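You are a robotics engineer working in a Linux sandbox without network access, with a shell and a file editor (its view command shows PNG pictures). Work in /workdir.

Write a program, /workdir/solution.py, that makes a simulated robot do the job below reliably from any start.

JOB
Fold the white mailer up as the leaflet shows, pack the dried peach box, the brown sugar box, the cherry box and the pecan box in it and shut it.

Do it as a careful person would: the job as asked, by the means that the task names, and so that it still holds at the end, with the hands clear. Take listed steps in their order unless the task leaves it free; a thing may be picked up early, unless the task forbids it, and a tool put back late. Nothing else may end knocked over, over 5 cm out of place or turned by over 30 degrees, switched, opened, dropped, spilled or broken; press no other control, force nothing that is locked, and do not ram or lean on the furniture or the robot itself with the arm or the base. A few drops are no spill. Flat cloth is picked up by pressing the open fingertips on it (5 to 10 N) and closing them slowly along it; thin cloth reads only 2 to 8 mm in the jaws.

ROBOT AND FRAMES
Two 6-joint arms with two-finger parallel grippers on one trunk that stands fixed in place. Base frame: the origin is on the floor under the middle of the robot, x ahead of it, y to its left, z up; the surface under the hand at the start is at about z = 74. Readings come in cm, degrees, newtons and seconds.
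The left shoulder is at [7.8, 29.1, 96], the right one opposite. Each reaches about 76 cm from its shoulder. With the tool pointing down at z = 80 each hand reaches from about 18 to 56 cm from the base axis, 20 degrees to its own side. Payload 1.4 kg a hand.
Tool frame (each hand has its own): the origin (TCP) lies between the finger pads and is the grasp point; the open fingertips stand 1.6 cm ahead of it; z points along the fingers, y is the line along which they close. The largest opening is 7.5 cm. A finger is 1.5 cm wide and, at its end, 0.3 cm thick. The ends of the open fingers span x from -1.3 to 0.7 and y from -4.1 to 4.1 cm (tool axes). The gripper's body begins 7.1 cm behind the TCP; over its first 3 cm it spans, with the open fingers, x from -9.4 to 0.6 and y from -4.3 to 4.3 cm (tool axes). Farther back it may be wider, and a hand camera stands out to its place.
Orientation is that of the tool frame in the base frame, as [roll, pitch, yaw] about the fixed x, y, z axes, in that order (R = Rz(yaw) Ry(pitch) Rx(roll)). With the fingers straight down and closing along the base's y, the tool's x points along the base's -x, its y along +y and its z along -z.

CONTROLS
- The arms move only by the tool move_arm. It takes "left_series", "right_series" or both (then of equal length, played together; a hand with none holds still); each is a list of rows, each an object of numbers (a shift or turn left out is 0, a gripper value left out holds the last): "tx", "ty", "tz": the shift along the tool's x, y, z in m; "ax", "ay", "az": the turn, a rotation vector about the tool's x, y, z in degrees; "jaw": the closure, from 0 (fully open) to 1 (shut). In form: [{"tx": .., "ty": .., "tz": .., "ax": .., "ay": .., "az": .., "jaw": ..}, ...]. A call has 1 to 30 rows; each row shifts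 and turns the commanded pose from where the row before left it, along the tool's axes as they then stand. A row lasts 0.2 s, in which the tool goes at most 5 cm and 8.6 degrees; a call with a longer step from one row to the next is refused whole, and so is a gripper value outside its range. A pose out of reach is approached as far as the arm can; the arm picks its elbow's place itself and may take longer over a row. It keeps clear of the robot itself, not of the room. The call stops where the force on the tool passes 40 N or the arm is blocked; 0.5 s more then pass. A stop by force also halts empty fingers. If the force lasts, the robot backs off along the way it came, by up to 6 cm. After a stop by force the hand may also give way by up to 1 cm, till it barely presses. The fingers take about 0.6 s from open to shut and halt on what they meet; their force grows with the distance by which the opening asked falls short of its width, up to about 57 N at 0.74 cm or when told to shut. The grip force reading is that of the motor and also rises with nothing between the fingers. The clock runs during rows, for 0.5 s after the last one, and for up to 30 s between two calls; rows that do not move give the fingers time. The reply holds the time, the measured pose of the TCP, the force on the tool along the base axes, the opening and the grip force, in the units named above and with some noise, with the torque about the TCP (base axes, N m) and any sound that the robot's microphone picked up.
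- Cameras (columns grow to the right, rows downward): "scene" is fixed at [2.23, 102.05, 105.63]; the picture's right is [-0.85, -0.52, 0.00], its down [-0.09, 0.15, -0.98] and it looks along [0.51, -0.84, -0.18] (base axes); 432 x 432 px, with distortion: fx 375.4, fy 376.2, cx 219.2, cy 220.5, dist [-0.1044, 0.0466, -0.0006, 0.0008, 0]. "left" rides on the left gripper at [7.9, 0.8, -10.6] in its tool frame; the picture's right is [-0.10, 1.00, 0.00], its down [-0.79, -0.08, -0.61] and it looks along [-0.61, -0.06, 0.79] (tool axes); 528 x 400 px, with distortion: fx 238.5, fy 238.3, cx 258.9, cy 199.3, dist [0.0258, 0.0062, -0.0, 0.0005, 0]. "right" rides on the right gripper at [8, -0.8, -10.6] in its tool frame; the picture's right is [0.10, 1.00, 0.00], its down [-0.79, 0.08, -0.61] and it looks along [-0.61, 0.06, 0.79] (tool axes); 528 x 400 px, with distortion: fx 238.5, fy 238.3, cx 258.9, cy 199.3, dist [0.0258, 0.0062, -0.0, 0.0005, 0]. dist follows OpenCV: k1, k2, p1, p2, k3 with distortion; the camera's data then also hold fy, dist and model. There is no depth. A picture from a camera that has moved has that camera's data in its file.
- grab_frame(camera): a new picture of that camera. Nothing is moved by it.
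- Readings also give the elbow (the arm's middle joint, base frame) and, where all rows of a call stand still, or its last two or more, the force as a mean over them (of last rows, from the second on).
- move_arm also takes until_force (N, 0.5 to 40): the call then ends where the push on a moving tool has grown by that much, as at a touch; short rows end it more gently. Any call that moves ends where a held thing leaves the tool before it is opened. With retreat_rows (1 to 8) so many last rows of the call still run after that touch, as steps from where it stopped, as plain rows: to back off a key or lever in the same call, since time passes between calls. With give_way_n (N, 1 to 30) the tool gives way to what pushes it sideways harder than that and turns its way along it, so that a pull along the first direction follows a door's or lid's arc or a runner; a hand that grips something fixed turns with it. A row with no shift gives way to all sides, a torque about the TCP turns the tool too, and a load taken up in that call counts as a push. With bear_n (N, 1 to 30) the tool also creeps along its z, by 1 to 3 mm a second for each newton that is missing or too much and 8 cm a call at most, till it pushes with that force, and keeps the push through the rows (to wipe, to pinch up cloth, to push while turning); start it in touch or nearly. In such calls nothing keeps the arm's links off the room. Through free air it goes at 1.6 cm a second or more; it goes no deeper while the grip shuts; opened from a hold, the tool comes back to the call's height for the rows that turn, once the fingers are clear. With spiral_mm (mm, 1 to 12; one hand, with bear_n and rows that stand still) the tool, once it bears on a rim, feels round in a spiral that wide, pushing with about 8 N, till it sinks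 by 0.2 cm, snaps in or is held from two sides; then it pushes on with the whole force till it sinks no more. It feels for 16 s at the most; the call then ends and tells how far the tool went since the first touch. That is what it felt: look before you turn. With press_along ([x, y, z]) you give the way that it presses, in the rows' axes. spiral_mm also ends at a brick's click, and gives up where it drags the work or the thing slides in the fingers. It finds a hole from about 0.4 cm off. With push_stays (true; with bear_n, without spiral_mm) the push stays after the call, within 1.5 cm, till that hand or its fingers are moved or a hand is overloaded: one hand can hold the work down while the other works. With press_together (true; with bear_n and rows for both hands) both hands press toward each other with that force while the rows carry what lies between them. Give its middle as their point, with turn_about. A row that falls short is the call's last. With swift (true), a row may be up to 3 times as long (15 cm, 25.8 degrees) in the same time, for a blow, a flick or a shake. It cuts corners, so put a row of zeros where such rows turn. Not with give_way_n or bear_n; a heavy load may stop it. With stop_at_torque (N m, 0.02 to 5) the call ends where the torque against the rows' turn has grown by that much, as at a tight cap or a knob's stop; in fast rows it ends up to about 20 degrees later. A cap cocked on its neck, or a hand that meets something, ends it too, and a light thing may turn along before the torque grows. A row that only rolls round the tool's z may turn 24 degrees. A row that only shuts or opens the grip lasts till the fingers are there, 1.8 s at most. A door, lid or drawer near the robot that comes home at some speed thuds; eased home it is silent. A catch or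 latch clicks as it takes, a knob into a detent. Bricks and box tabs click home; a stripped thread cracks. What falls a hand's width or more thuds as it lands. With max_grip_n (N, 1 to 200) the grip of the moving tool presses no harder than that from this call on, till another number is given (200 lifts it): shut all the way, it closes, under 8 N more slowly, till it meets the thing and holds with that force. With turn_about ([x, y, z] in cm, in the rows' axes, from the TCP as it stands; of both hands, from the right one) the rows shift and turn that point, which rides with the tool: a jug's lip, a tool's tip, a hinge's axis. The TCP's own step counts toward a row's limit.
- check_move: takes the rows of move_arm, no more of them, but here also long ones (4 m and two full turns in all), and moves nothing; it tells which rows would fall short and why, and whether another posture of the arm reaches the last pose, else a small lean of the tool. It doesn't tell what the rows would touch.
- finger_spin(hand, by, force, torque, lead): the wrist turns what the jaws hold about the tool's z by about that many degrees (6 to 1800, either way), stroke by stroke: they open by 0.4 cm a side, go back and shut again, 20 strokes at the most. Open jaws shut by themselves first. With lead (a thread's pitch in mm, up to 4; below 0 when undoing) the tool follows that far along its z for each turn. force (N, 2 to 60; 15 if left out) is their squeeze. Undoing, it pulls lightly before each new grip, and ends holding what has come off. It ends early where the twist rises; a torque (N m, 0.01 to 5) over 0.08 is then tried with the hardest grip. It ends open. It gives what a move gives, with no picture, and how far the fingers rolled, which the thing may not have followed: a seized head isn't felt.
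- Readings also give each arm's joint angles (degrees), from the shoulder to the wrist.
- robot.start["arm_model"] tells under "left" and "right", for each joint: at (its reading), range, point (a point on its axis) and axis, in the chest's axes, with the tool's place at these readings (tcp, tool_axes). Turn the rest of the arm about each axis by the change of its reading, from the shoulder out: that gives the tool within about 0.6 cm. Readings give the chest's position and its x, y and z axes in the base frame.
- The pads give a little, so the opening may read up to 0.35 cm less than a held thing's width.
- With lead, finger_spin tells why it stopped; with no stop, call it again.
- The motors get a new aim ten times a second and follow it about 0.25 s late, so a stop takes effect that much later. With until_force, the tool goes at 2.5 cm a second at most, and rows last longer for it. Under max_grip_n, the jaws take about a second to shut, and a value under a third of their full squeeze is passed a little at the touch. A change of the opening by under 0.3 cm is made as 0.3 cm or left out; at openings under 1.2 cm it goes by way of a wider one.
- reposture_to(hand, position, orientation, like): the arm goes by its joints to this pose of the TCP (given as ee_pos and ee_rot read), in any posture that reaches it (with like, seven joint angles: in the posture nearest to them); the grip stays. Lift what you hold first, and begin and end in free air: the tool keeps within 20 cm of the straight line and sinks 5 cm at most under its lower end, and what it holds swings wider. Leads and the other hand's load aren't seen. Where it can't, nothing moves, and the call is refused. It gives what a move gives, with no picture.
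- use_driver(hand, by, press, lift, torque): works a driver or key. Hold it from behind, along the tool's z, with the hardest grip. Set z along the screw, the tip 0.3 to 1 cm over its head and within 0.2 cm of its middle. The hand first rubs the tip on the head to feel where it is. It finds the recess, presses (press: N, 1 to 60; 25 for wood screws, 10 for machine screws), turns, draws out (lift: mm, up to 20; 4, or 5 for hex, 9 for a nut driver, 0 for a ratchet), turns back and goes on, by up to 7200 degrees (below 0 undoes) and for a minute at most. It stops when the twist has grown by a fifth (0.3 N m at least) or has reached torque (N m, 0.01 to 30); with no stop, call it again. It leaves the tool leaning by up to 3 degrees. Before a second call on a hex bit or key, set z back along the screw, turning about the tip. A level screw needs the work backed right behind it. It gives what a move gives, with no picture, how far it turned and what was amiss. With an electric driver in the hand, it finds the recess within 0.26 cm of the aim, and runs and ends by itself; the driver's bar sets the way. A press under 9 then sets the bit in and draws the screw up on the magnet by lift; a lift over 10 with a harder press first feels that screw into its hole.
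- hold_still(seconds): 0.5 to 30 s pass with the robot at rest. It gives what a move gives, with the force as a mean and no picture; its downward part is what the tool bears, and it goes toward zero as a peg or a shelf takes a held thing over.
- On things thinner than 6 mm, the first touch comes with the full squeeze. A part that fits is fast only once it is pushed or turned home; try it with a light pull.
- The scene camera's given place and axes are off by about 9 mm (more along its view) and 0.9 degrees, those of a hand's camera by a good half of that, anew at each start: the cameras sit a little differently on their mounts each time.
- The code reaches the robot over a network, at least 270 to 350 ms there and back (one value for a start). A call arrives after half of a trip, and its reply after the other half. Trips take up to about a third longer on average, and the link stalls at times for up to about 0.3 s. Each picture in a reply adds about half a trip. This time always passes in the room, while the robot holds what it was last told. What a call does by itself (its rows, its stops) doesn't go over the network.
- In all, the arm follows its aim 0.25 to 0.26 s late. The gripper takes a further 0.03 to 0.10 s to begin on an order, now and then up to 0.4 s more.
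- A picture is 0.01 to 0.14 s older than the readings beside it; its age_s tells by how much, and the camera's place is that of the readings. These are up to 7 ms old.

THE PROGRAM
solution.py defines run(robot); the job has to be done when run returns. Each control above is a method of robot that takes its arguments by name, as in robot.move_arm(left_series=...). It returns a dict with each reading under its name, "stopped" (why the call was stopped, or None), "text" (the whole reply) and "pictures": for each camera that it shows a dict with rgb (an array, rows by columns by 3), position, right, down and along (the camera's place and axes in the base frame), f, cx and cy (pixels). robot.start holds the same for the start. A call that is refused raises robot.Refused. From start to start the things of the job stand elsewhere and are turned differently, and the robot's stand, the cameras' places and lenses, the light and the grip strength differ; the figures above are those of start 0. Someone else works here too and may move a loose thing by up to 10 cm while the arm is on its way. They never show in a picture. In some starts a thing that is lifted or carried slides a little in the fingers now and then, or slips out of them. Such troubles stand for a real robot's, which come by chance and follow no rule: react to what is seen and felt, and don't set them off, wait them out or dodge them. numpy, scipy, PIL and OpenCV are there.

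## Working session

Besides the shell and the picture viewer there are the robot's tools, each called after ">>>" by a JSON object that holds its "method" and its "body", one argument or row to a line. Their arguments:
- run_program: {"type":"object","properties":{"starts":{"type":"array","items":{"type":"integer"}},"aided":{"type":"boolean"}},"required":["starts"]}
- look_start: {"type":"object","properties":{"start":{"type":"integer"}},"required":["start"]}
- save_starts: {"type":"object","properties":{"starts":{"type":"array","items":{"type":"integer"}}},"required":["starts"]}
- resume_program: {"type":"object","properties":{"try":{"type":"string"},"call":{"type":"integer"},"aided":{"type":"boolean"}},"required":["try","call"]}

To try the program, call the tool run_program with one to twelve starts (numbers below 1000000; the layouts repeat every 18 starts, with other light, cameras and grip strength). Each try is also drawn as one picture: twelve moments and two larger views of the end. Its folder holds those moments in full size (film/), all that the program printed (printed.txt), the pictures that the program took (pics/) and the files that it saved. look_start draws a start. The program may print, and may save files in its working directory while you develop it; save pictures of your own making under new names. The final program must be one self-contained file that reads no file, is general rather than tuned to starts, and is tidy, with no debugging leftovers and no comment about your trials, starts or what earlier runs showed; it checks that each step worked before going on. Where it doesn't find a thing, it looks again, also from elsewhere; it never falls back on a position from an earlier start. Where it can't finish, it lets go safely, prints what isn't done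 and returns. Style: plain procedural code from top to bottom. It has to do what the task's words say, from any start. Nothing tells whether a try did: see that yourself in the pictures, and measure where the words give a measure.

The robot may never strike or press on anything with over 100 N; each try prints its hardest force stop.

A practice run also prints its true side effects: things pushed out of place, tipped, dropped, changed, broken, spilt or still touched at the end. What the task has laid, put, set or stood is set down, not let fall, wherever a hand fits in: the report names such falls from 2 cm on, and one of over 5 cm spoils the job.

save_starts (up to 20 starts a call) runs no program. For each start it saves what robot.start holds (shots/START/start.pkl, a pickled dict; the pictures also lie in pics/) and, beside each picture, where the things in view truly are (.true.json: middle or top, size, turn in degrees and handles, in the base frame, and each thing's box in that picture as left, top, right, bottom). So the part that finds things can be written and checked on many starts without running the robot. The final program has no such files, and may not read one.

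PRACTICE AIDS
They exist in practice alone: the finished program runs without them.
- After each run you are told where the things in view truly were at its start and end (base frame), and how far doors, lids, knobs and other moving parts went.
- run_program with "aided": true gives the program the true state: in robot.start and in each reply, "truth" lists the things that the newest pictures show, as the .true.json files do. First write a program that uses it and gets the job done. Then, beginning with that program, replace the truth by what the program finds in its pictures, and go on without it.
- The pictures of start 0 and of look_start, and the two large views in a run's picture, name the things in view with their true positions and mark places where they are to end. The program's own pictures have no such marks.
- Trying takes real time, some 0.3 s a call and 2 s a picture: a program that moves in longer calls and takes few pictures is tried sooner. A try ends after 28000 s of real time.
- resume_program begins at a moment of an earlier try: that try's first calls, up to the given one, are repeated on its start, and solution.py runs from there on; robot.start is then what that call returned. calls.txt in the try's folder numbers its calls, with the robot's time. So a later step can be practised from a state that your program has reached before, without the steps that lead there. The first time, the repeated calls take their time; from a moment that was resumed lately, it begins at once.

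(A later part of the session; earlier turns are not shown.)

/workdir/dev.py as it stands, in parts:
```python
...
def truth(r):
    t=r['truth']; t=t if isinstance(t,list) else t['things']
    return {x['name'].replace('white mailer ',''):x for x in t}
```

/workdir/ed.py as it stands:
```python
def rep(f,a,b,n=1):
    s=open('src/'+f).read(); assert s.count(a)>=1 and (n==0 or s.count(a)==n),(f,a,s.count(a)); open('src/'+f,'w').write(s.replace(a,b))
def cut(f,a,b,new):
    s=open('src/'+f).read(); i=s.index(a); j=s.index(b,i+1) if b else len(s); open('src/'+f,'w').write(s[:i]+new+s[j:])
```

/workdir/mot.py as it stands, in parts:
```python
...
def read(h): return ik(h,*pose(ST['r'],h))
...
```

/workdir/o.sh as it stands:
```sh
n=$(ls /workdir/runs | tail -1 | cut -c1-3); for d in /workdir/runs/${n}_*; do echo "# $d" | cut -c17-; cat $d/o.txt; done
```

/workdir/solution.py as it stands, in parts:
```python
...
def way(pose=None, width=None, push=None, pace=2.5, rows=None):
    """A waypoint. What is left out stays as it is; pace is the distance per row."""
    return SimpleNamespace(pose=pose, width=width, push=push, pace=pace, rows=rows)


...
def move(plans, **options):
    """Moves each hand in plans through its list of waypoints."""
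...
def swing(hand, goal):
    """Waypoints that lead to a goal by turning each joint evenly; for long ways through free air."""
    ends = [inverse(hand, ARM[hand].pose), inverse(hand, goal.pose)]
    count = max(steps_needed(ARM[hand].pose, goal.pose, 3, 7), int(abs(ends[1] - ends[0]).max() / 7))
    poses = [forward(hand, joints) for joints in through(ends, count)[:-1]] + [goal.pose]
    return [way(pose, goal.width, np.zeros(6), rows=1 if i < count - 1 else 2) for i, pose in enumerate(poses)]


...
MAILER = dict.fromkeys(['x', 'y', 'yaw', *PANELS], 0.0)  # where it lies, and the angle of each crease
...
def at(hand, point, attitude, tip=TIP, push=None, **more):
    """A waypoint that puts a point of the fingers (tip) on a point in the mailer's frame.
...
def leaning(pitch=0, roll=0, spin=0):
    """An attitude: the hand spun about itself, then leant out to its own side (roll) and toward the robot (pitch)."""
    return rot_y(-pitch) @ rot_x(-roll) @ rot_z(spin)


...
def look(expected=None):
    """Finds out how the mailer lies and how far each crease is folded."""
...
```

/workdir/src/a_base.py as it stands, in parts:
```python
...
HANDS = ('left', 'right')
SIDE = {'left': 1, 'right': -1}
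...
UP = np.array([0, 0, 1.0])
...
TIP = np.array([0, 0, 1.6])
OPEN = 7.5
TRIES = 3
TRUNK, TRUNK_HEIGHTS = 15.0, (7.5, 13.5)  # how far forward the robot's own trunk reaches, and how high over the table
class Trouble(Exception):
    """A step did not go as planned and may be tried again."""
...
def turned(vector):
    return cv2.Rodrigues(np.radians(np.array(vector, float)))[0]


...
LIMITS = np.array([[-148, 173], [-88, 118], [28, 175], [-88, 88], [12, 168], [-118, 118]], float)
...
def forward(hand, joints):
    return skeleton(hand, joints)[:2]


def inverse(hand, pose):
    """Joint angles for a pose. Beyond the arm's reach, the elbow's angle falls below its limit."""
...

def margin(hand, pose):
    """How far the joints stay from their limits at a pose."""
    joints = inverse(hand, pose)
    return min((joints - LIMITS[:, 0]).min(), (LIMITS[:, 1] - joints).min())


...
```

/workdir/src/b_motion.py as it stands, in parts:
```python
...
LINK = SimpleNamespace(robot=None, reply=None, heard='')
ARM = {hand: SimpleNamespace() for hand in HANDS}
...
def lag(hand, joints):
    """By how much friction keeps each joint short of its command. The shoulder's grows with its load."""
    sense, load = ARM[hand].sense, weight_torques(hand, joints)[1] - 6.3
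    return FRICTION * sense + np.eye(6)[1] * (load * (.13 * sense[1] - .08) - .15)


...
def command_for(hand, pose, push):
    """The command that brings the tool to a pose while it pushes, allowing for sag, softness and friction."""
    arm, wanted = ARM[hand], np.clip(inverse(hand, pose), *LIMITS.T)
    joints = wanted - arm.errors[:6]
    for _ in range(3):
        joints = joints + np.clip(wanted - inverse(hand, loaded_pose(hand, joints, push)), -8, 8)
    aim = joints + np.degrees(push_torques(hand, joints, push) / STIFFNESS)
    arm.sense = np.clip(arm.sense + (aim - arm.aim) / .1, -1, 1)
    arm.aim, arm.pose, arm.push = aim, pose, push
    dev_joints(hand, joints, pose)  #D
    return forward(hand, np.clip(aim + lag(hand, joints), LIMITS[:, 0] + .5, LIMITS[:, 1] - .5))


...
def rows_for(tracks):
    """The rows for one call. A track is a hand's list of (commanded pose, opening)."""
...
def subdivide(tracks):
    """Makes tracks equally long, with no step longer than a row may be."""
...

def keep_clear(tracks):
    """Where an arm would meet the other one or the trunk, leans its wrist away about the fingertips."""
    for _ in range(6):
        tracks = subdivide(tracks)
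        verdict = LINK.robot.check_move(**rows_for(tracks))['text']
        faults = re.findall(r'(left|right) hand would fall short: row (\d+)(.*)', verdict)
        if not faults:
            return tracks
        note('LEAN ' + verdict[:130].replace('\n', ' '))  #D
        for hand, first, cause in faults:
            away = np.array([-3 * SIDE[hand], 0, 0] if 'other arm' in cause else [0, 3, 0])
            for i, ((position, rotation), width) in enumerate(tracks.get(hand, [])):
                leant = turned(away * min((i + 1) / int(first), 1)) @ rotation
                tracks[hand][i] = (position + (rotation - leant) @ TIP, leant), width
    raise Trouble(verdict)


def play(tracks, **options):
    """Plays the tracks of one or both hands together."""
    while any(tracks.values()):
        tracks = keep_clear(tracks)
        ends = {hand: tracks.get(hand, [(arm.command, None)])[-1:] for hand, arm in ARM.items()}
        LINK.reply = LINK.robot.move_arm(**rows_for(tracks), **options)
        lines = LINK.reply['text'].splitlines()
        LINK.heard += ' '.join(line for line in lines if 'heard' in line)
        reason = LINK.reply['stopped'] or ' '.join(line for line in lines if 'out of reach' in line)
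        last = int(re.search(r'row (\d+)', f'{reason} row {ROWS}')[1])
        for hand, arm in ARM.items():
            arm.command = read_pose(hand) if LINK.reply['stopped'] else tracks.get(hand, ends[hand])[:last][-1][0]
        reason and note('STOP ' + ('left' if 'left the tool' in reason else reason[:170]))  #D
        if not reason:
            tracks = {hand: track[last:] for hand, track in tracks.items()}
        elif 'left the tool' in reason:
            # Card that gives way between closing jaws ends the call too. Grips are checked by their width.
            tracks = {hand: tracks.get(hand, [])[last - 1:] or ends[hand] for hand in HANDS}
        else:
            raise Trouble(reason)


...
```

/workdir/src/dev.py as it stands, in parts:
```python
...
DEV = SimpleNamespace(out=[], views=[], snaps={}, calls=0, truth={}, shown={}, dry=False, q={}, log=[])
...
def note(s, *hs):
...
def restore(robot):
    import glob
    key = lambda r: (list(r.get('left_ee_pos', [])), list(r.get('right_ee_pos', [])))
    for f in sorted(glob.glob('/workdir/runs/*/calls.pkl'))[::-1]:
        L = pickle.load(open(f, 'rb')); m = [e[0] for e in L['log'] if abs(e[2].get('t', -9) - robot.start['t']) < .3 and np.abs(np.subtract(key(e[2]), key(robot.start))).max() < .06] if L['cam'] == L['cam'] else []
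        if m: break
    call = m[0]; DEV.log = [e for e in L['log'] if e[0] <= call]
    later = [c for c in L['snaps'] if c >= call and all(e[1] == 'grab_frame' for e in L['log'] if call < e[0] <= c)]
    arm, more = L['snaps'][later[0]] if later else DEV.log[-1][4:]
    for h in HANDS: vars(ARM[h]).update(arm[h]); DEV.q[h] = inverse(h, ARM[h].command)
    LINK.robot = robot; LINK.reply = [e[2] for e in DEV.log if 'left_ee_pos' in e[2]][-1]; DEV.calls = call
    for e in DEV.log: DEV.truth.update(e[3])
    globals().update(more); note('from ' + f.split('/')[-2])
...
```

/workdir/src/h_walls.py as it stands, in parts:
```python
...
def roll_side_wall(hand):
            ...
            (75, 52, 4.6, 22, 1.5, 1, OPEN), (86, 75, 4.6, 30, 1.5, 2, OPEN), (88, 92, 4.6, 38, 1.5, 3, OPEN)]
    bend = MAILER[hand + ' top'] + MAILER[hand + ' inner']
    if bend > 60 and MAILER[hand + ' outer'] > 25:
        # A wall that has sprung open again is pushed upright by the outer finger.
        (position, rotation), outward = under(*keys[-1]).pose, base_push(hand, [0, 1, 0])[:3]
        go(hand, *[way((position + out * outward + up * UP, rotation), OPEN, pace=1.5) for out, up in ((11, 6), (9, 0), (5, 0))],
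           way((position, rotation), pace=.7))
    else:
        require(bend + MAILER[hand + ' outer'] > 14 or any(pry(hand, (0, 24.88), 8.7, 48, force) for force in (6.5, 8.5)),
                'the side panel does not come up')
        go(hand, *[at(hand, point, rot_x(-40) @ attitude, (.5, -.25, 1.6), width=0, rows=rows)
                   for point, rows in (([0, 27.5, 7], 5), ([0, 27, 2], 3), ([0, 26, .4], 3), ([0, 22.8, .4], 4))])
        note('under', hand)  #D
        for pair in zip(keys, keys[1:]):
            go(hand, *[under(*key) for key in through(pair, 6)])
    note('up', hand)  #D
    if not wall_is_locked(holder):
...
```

>>> {"method": "resume_program", "body": {
  "try": "088_start18",
  "call": 464,
  "aided": true
}}

```text
start 18: the program ran to its end; ended at 798 s after 25 calls; force stops 0; side effects: none; picture: runs/089_start18/film.png
truly, at the start (base frame, cm): white mailer middle [32.7, 3.9, 74.1], turned -121.0 degrees; dried peach box middle [41.7, 36.2, 75.2], turned 7.0 degrees; white mailer inside top [33.0, 3.7, 74.3], turned -121.0 degrees; brown sugar box middle [65.2, -26.3, 75.2], turned 140.0 degrees; cherry box middle [58.5, 17.9, 75.0], turned 167.0 degrees; pecan box middle [48.6, -32.9, 75.0], turned 155.0 degrees; white mailer left front ear middle [30.7, 19.4, 74.1], turned to -0.0 degrees (shut 90.0, open 0.0); white mailer front wall middle [24.3, 8.9, 74.1], turned to 0.0 degrees (shut 90.0, open 0.0); white mailer left outer wall middle [39.6, 15.4, 74.1], turned to 0.0 degrees (shut 90.0, open 0.0); white mailer left wall top middle [41.6, 18.9, 74.1], turned to 0.0 degrees (shut 90.0, open 0.0); white mailer left inner wall middle [43.7, 22.2, 74.1], turned to 0.0 degrees (shut 90.0, open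 0.0); white mailer left back ear middle [47.3, 9.4, 74.1], turned to 0.0 degrees (shut 90.0, open 0.0); white mailer back wall middle [41.1, -1.2, 74.1], turned to -0.0 degrees (shut 90.0, open 0.0); white mailer right front ear middle [18.1, -1.7, 74.1], turned to -0.0 degrees (shut 90.0, open 0.0); white mailer right outer wall middle [25.7, -7.7, 74.1], turned to -0.0 degrees (shut 90.0, open 0.0); white mailer right back ear middle [34.7, -11.6, 74.1], turned to 0.0 degrees (shut 90.0, open 0.0)
truly, at the end (base frame, cm): white mailer middle [40.5, -0.4, 74.1], turned -92.0 degrees; dried peach box middle [41.7, 36.2, 75.2], turned 7.0 degrees; white mailer inside top [40.9, -0.4, 74.3], turned -92.0 degrees; brown sugar box middle [45.2, -39.2, 75.2], turned -179.0 degrees; cherry box middle [32.4, 42.4, 75.0], turned 178.0 degrees; pecan box middle [33.4, -39.1, 75.0], turned 180.0 degrees; white mailer left lid wing middle [51.0, 10.5, 86.0], turned to 20.5 degrees (shut 90.0, open 0.0); white mailer right lid wing middle [50.9, -12.2, 85.3], turned to 1.2 degrees (shut 90.0, open 0.0); white mailer left wall top middle [40.8, 9.1, 81.5], turned to 87.4 degrees (shut 90.0, open 0.0); white mailer right wall top middle [40.2, -9.9, 81.4], turned to 93.1 degrees (shut 90.0, open 0.0); white mailer left outer wall middle [40.8, 9.4, 77.8], turned to 89.6 degrees (shut 90.0, open 0.0); white mailer right outer wall middle [40.1, -10.3, 77.8], turned to 89.6 degrees (shut 90.0, open 0.0); white mailer left inner wall middle [40.8, 8.7, 77.9], turned to 92.0 degrees (shut 90.0, open 0.0); white mailer right inner wall middle [40.2, -9.5, 77.8], turned to 86.3 degrees (shut 90.0, open 0.0); white mailer left back ear middle [44.2, 9.0, 77.7], turned to 89.5 degrees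 (shut 90.0, open 0.0); white mailer left front ear middle [37.4, 9.2, 77.7], turned to 89.5 degrees (shut 90.0, open 0.0)
truly, parts that move: white mailer left front ear turns from 90 (shut) to 0 (open) degrees: -0 at the start, -77.3 to 162.9 on the way, 89.5 at the end; white mailer front wall turns from 90 (shut) to 0 (open) degrees: 0 at the start, 0 to 161.1 on the way, 89.6 at the end; white mailer left outer wall turns from 90 (shut) to 0 (open) degrees: 0 at the start, 0 to 90.4 on the way, 89.6 at the end; white mailer left wall top turns from 90 (shut) to 0 (open) degrees: 0 at the start, 0 to 97.9 on the way, 87.4 at the end; white mailer left inner wall turns from 90 (shut) to 0 (open) degrees: 0 at the start, 0 to 106.6 on the way, 92 at the end; white mailer left back ear turns from 90 (shut) to 0 (open) degrees: 0 at the start, -78.9 to 164.7 on the way, 89.5 at the end; white mailer back wall turns from 90 (shut) to 0 (open) degrees: -0 at the start, -0 to 162.1 on the way, 89.5 at the end; white mailer right front ear turns from 90 (shut) to 0 (open) degrees: -0 at the start, -77.3 to 166.9 on the way, 89.5 at the end
```

```bash
cd /workdir; sh o.sh
```

```text
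089_start18
464 from 088_start18 F=90 B=90 L=-50 lfe=90 lbe=90 lO=90 lt=83 lI=96 lW=20 rfe=90 rbe=90 rO=90 rt=80 rI=99 M(40.2 -0.2 0.0 -1.1) 
468 press 5 l(-1.7 8.5 8.0) e(-0.8 0.2 0.6) F(2 -2 -7) r(-1.4 8.4 7.6) e(-0.6 0.1 0.2) F(1 -0 -5) 
470 off 
472 press 10 lt=88 lI=92 rt=88 rI=93 l(-1.4 8.3 8.1) e(-0.6 0.0 0.6) F(1 -2 -13) r(-1.4 8.3 7.6) e(-0.6 0.0 0.2) F(1 -1 -11) 
474 off 
476 press 15 rt=94 rI=86 l(-1.4 8.4 8.1) e(-0.6 0.1 0.7) F(1 -2 -19) r(-1.7 8.3 7.6) e(-0.9 0.0 0.2) F(1 -0 -16) 
478 off M(40.5 -0.4 0.0 -1.7) 
488 == main 
489 {'left top': 87.4, 'right top': 93.1, 'left inner': 92.0, 'right inner': 86.3} 
END real 55 cpu 3
```

```bash
cd /workdir; export OMP_NUM_THREADS=1; cat > t.py <<'E'
from ed import *
rep('a_base.py','TRIES = 3','TRIES = 5')
rep('h_walls.py',"' outer'] > 14 or","' outer'] > 7 or")
s=open('src/h_walls.py').read()+'''def seat_walls():
    """Presses on the inner edges of both side walls with the sloping backs of the fingers, so that the tabs sit deep."""
    def edge(hand, height, **more):
        return at(hand, [-.5, 7.7, height], leaning(0, 17, 90), width=0, **more)

    move({hand: swing(hand, edge(hand, 12)) for hand in HANDS})
    move({hand: [edge(hand, 8.5), edge(hand, 7.3, push=-13 * UP, rows=6), way(rows=3)] for hand in HANDS})
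    note('seat', *HANDS)  #D
    move({hand: [edge(hand, 7.5, push=0, rows=3), edge(hand, 10)] for hand in HANDS})
    look()


'''
open('src/h_walls.py','w').write(s)
E
python3 t.py; tail -22 src/h_walls.py | head -12
cat > x1.py <<'E'
def main(robot):
    restore(robot)
    seat_walls()
    note(str({k: (DEV.truth[k], round(MAILER[k])) for k in DEV.truth if 'top' in k or 'inner' in k}))
E
cat src/[a-z]_*.py src/dev.py x1.py > solution.py
```

```text
    note('click', hand)  #D
    go(hand, clamp(0, 10, 0))
    clicked = 'click' in LINK.heard
    let_go(hand, 4)
    if wall_is_locked(holder):
        let_go(holder, 3.5)
    look({hand + ' outer': 90, hand + ' top': 80, hand + ' inner': 100} if clicked else
         {hand + ' outer': 52, hand + ' top': 40, hand + ' inner': 68})


def seat_walls():
    """Presses on the inner edges of both side walls with the sloping backs of the fingers, so that the tabs sit deep."""
```

>>> {"method": "resume_program", "body": {
  "try": "088_start18",
  "call": 464,
  "aided": true
}}

```text
start 18: the program ran to its end; ended at 730 s after 6 calls; force stops 0; side effects: none; picture: runs/090_start18/film.png
truly, at the start (base frame, cm): white mailer middle [32.7, 3.9, 74.1], turned -121.0 degrees; dried peach box middle [41.7, 36.2, 75.2], turned 7.0 degrees; white mailer inside top [33.0, 3.7, 74.3], turned -121.0 degrees; brown sugar box middle [65.2, -26.3, 75.2], turned 140.0 degrees; cherry box middle [58.5, 17.9, 75.0], turned 167.0 degrees; pecan box middle [48.6, -32.9, 75.0], turned 155.0 degrees; white mailer left front ear middle [30.7, 19.4, 74.1], turned to -0.0 degrees (shut 90.0, open 0.0); white mailer front wall middle [24.3, 8.9, 74.1], turned to 0.0 degrees (shut 90.0, open 0.0); white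 mailer left outer wall middle [39.6, 15.4, 74.1], turned to 0.0 degrees (shut 90.0, open 0.0); white mailer left wall top middle [41.6, 18.9, 74.1], turned to 0.0 degrees (shut 90.0, open 0.0); white mailer left inner wall middle [43.7, 22.2, 74.1], turned to 0.0 degrees (shut 90.0, open 0.0); white mailer left back ear middle [47.3, 9.4, 74.1], turned to 0.0 degrees (shut 90.0, open 0.0); white mailer back wall middle [41.1, -1.2, 74.1], turned to -0.0 degrees (shut 90.0, open 0.0); white mailer right front ear middle [18.1, -1.7, 74.1], turned to -0.0 degrees (shut 90.0, open 0.0); white mailer right outer wall middle [25.7, -7.7, 74.1], turned to -0.0 degrees (shut 90.0, open 0.0); white mailer right back ear middle [34.7, -11.6, 74.1], turned to 0.0 degrees (shut 90.0, open 0.0)
truly, at the end (base frame, cm): white mailer middle [40.2, -0.2, 74.1], turned -91.0 degrees; dried peach box middle [41.7, 36.2, 75.2], turned 7.0 degrees; white mailer inside top [40.6, -0.2, 74.3], turned -91.0 degrees; brown sugar box middle [45.2, -39.2, 75.2], turned -179.0 degrees; cherry box middle [32.4, 42.4, 75.0], turned 178.0 degrees; pecan box middle [33.4, -39.1, 75.0], turned 180.0 degrees; white mailer left lid wing middle [50.7, 10.9, 86.0], turned to 20.5 degrees (shut 90.0, open 0.0); white mailer left wall top middle [40.4, 9.4, 81.5], turned to 83.3 degrees (shut 90.0, open 0.0); white mailer right wall top middle [40.0, -9.7, 81.5], turned to 80.4 degrees (shut 90.0, open 0.0); white mailer right lid wing middle [50.7, -11.8, 85.3], turned to 1.2 degrees (shut 90.0, open 0.0); white mailer left outer wall middle [40.4, 9.7, 77.8], turned to 89.7 degrees (shut 90.0, open 0.0); white mailer left inner wall middle [40.4, 9.0, 77.9], turned to 96.1 degrees (shut 90.0,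 open 0.0); white mailer left back ear middle [43.8, 9.3, 77.7], turned to 89.6 degrees (shut 90.0, open 0.0); white mailer left front ear middle [37.0, 9.4, 77.7], turned to 89.6 degrees (shut 90.0, open 0.0); white mailer right outer wall middle [40.0, -10.0, 77.8], turned to 89.7 degrees (shut 90.0, open 0.0); white mailer right inner wall middle [40.0, -9.3, 78.0], turned to 99.0 degrees (shut 90.0, open 0.0)
truly, parts that move: white mailer left front ear turns from 90 (shut) to 0 (open) degrees: -0 at the start, -0 to 89.6 on the way, 89.6 at the end; white mailer front wall turns from 90 (shut) to 0 (open) degrees: 0 at the start, 0 to 0 on the way, 0 at the end; white mailer left outer wall turns from 90 (shut) to 0 (open) degrees: 0 at the start, 0 to 89.7 on the way, 89.7 at the end; white mailer left wall top turns from 90 (shut) to 0 (open) degrees: 0 at the start, 0 to 83.3 on the way, 83.3 at the end; white mailer left inner wall turns from 90 (shut) to 0 (open) degrees: 0 at the start, 0 to 96.1 on the way, 96.1 at the end; white mailer left back ear turns from 90 (shut) to 0 (open) degrees: 0 at the start, 0 to 89.6 on the way, 89.6 at the end; white mailer back wall turns from 90 (shut) to 0 (open) degrees: -0 at the start, -0 to -0 on the way, -0 at the end; white mailer right front ear turns from 90 (shut) to 0 (open) degrees: -0 at the start, -0 to -0 on the way, -0 at the end
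```

```bash
cd /workdir; sh o.sh
```

```text
090_start18
464 from 089_start18 F=90 B=90 L=-50 lfe=90 lbe=90 lO=90 lt=83 lI=96 lW=20 rfe=90 rbe=90 rO=90 rt=80 rI=99 M(40.2 -0.2 0.0 -1.1) 
465 LEAN left hand would fall short: row 5, 6 (row 5: joint 4 at its end (1 is at the shoulder); short by 0.3 cm and 3.0 degrees; another p 
466 LEAN left hand would fall short: row 5, 6 (row 5: joint 4 at its end (1 is at the shoulder); short by 0.9 cm and 8.0 degrees; another p 
467 LEAN left hand would fall short: row 4, 5, 6 (row 4: joint 4 at its end (1 is at the shoulder); short by 0.6 cm and 5.0 degrees; anothe 
468 LEAN left hand would fall short: row 4, 5, 6 (row 4: joint 4 at its end (1 is at the shoulder); short by 1.0 cm and 9.0 degrees; anothe 
469 LEAN left hand would fall short: row 6, 7, 8, 9, 10 (row 6: joint 4 at its end (1 is at the shoulder); short by 0.5 cm and 4.0 degrees; 
470 LEAN left hand would fall short: row 5, 6, 7, 8, 9, 10 (row 5: joint 4 at its end (1 is at the shoulder); short by 0.4 cm and 3.0 degre 
EXC 470 Trouble('left hand would fall short: row 5, 6, 7, 8, 9, 10 (row 5: joint 4 at its end (1 is at the shoulder); short by 0.4 cm and 3.0 degrees; no clear posture reaches the last pose from here; it does main:1810>seat_walls:1461>move:342>play:310>keep_clear:304
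END real 2 cpu 0
```

```bash
cd /workdir; export OMP_NUM_THREADS=1; rm runs/089*/calls.pkl runs/090*/calls.pkl; cat > t.py <<'E'
from ed import *
rep('dev.py',"    for h in HANDS: vars(ARM[h]).update(arm[h]);","    DEV.snaps = {c: s for c, s in L['snaps'].items() if c < call}; DEV.snaps[call] = copy.deepcopy((arm, more))\n    for h in HANDS: vars(ARM[h]).update(arm[h]);")
rep('dev.py',"else DEV.log[-1][4:]","else ({h: dict(DEV.log[-1][4][h], command=L['log'][len(DEV.log)][4][h]['command']) for h in HANDS}, DEV.log[-1][5])")
cut('b_motion.py','def keep_clear','def play','''def keep_clear(tracks):
    """Leans a wrist about the fingertips where its arm would meet the other one or the trunk; keeps joints in range."""
    for spare in range(1, 7):
        tracks = subdivide(tracks)
        verdict = LINK.robot.check_move(**rows_for(tracks))['text']
        faults = re.findall(r'(left|right) hand would fall short: row (\\d+)(.*)', verdict)
        if not faults:
            return tracks
        note('LEAN ' + verdict[:130].replace('\\n', ' '))  #D
        for hand, first, cause in faults:
            away = 3 * np.array([-SIDE[hand] * ('other arm' in cause), 'body' in cause, 0])
            for i, ((position, rotation), width) in enumerate(tracks.get(hand, [])):
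                leant = turned(away * min((i + 1) / int(first), 1)) @ rotation
                joints = inverse(hand, (position + (rotation - leant) @ TIP, leant))
                tracks[hand][i] = forward(hand, within_limits(joints, spare)), width
    raise Trouble(verdict)


''')
rep('b_motion.py',"np.clip(aim + lag(hand, joints), LIMITS[:, 0] + .5, LIMITS[:, 1] - .5)","within_limits(aim + lag(hand, joints), .5)")
rep('b_motion.py',"np.clip(inverse(hand, pose), *LIMITS.T)","within_limits(inverse(hand, pose), 0)")
rep('a_base.py',"def margin(",'''def within_limits(joints, spare):
    return np.clip(joints, LIMITS[:, 0] + spare, LIMITS[:, 1] - spare)


def margin(''')
E
python3 t.py; cat src/[a-z]_*.py src/dev.py x1.py > solution.py
```

```text
(no output)
```

>>> {"method": "resume_program", "body": {
  "try": "088_start18",
  "call": 464,
  "aided": true
}}

```text
start 18: the program ran to its end; ended at 754 s after 16 calls; force stops 0; side effects: none; picture: runs/091_start18/film.png
truly, at the start (base frame, cm): white mailer middle [32.7, 3.9, 74.1], turned -121.0 degrees; dried peach box middle [41.7, 36.2, 75.2], turned 7.0 degrees; white mailer inside top [33.0, 3.7, 74.3], turned -121.0 degrees; brown sugar box middle [65.2, -26.3, 75.2], turned 140.0 degrees; cherry box middle [58.5, 17.9, 75.0], turned 167.0 degrees; pecan box middle [48.6, -32.9, 75.0], turned 155.0 degrees; white mailer left front ear middle [30.7, 19.4, 74.1], turned to -0.0 degrees (shut 90.0, open 0.0); white mailer front wall middle [24.3, 8.9, 74.1], turned to 0.0 degrees (shut 90.0, open 0.0); white mailer left outer wall middle [39.6, 15.4, 74.1], turned to 0.0 degrees (shut 90.0, open 0.0); white mailer left wall top middle [41.6, 18.9, 74.1], turned to 0.0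 degrees (shut 90.0, open 0.0); white mailer left inner wall middle [43.7, 22.2, 74.1], turned to 0.0 degrees (shut 90.0, open 0.0); white mailer left back ear middle [47.3, 9.4, 74.1], turned to 0.0 degrees (shut 90.0, open 0.0); white mailer back wall middle [41.1, -1.2, 74.1], turned to -0.0 degrees (shut 90.0, open 0.0); white mailer right front ear middle [18.1, -1.7, 74.1], turned to -0.0 degrees (shut 90.0, open 0.0); white mailer right outer wall middle [25.7, -7.7, 74.1], turned to -0.0 degrees (shut 90.0, open 0.0); white mailer right back ear middle [34.7, -11.6, 74.1], turned to 0.0 degrees (shut 90.0, open 0.0)
truly, at the end (base frame, cm): white mailer middle [40.2, -0.1, 74.1], turned -91.0 degrees; dried peach box middle [41.7, 36.2, 75.2], turned 7.0 degrees; white mailer inside top [40.6, -0.1, 74.3], turned -91.0 degrees; brown sugar box middle [45.2, -39.2, 75.2], turned -179.0 degrees; cherry box middle [32.4, 42.4, 75.0], turned 178.0 degrees; pecan box middle [33.4, -39.1, 75.0], turned 180.0 degrees; white mailer left lid wing middle [50.7, 10.9, 86.0], turned to 20.5 degrees (shut 90.0, open 0.0); white mailer left wall top middle [40.4, 9.4, 81.4], turned to 93.2 degrees (shut 90.0, open 0.0); white mailer right lid wing middle [50.7, -11.8, 85.3], turned to 1.2 degrees (shut 90.0, open 0.0); white mailer right wall top middle [40.0, -9.6, 81.4], turned to 93.1 degrees (shut 90.0, open 0.0); white mailer left outer wall middle [40.4, 9.7, 77.8], turned to 89.6 degrees (shut 90.0, open 0.0); white mailer left inner wall middle [40.4, 9.0, 77.8], turned to 86.2 degrees (shut 90.0, open 0.0); white mailer right outer wall middle [40.0, -10.0, 77.8], turned to 89.6 degrees (shut 90.0, open 0.0); white mailer right inner wall middle [40.0, -9.3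, 77.8], turned to 86.3 degrees (shut 90.0, open 0.0); white mailer left back ear middle [43.8, 9.3, 77.7], turned to 89.5 degrees (shut 90.0, open 0.0); white mailer left front ear middle [37.0, 9.5, 77.7], turned to 89.6 degrees (shut 90.0, open 0.0)
truly, parts that move: white mailer left front ear turns from 90 (shut) to 0 (open) degrees: -0 at the start, -0 to 89.6 on the way, 89.6 at the end; white mailer front wall turns from 90 (shut) to 0 (open) degrees: 0 at the start, 0 to 89.6 on the way, 89.6 at the end; white mailer left outer wall turns from 90 (shut) to 0 (open) degrees: 0 at the start, 0 to 90.3 on the way, 89.6 at the end; white mailer left wall top turns from 90 (shut) to 0 (open) degrees: 0 at the start, 0 to 94.2 on the way, 93.2 at the end; white mailer left inner wall turns from 90 (shut) to 0 (open) degrees: 0 at the start, 0 to 96.1 on the way, 86.2 at the end; white mailer left back ear turns from 90 (shut) to 0 (open) degrees: 0 at the start, 0 to 89.5 on the way, 89.5 at the end; white mailer back wall turns from 90 (shut) to 0 (open) degrees: -0 at the start, -0 to 89.5 on the way, 89.5 at the end; white mailer right front ear turns from 90 (shut) to 0 (open) degrees: -0 at the start, -0 to 89.5 on the way, 89.5 at the end
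```

```bash
cd /workdir; sh o.sh
```

```text
091_start18
464 from 088_start18 F=90 B=90 L=-50 lfe=90 lbe=90 lO=90 lt=83 lI=96 lW=20 rfe=90 rbe=90 rO=90 rt=80 rI=99 M(40.2 -0.2 0.0 -1.1) 
468 seat lt=94 lI=86 rt=94 rI=86 l(-1.3 8.0 7.7) e(-0.8 0.3 0.4) F(1 -1 -15) r(-1.3 8.0 7.3) e(-0.8 0.3 0.0) F(1 -0 -13) 
480 == seat_walls 
480 {'left top': (93.2, 84), 'right top': (93.1, 88), 'left inner': (86.2, 95), 'right inner': (86.3, 92)} 
END real 20 cpu 3
```

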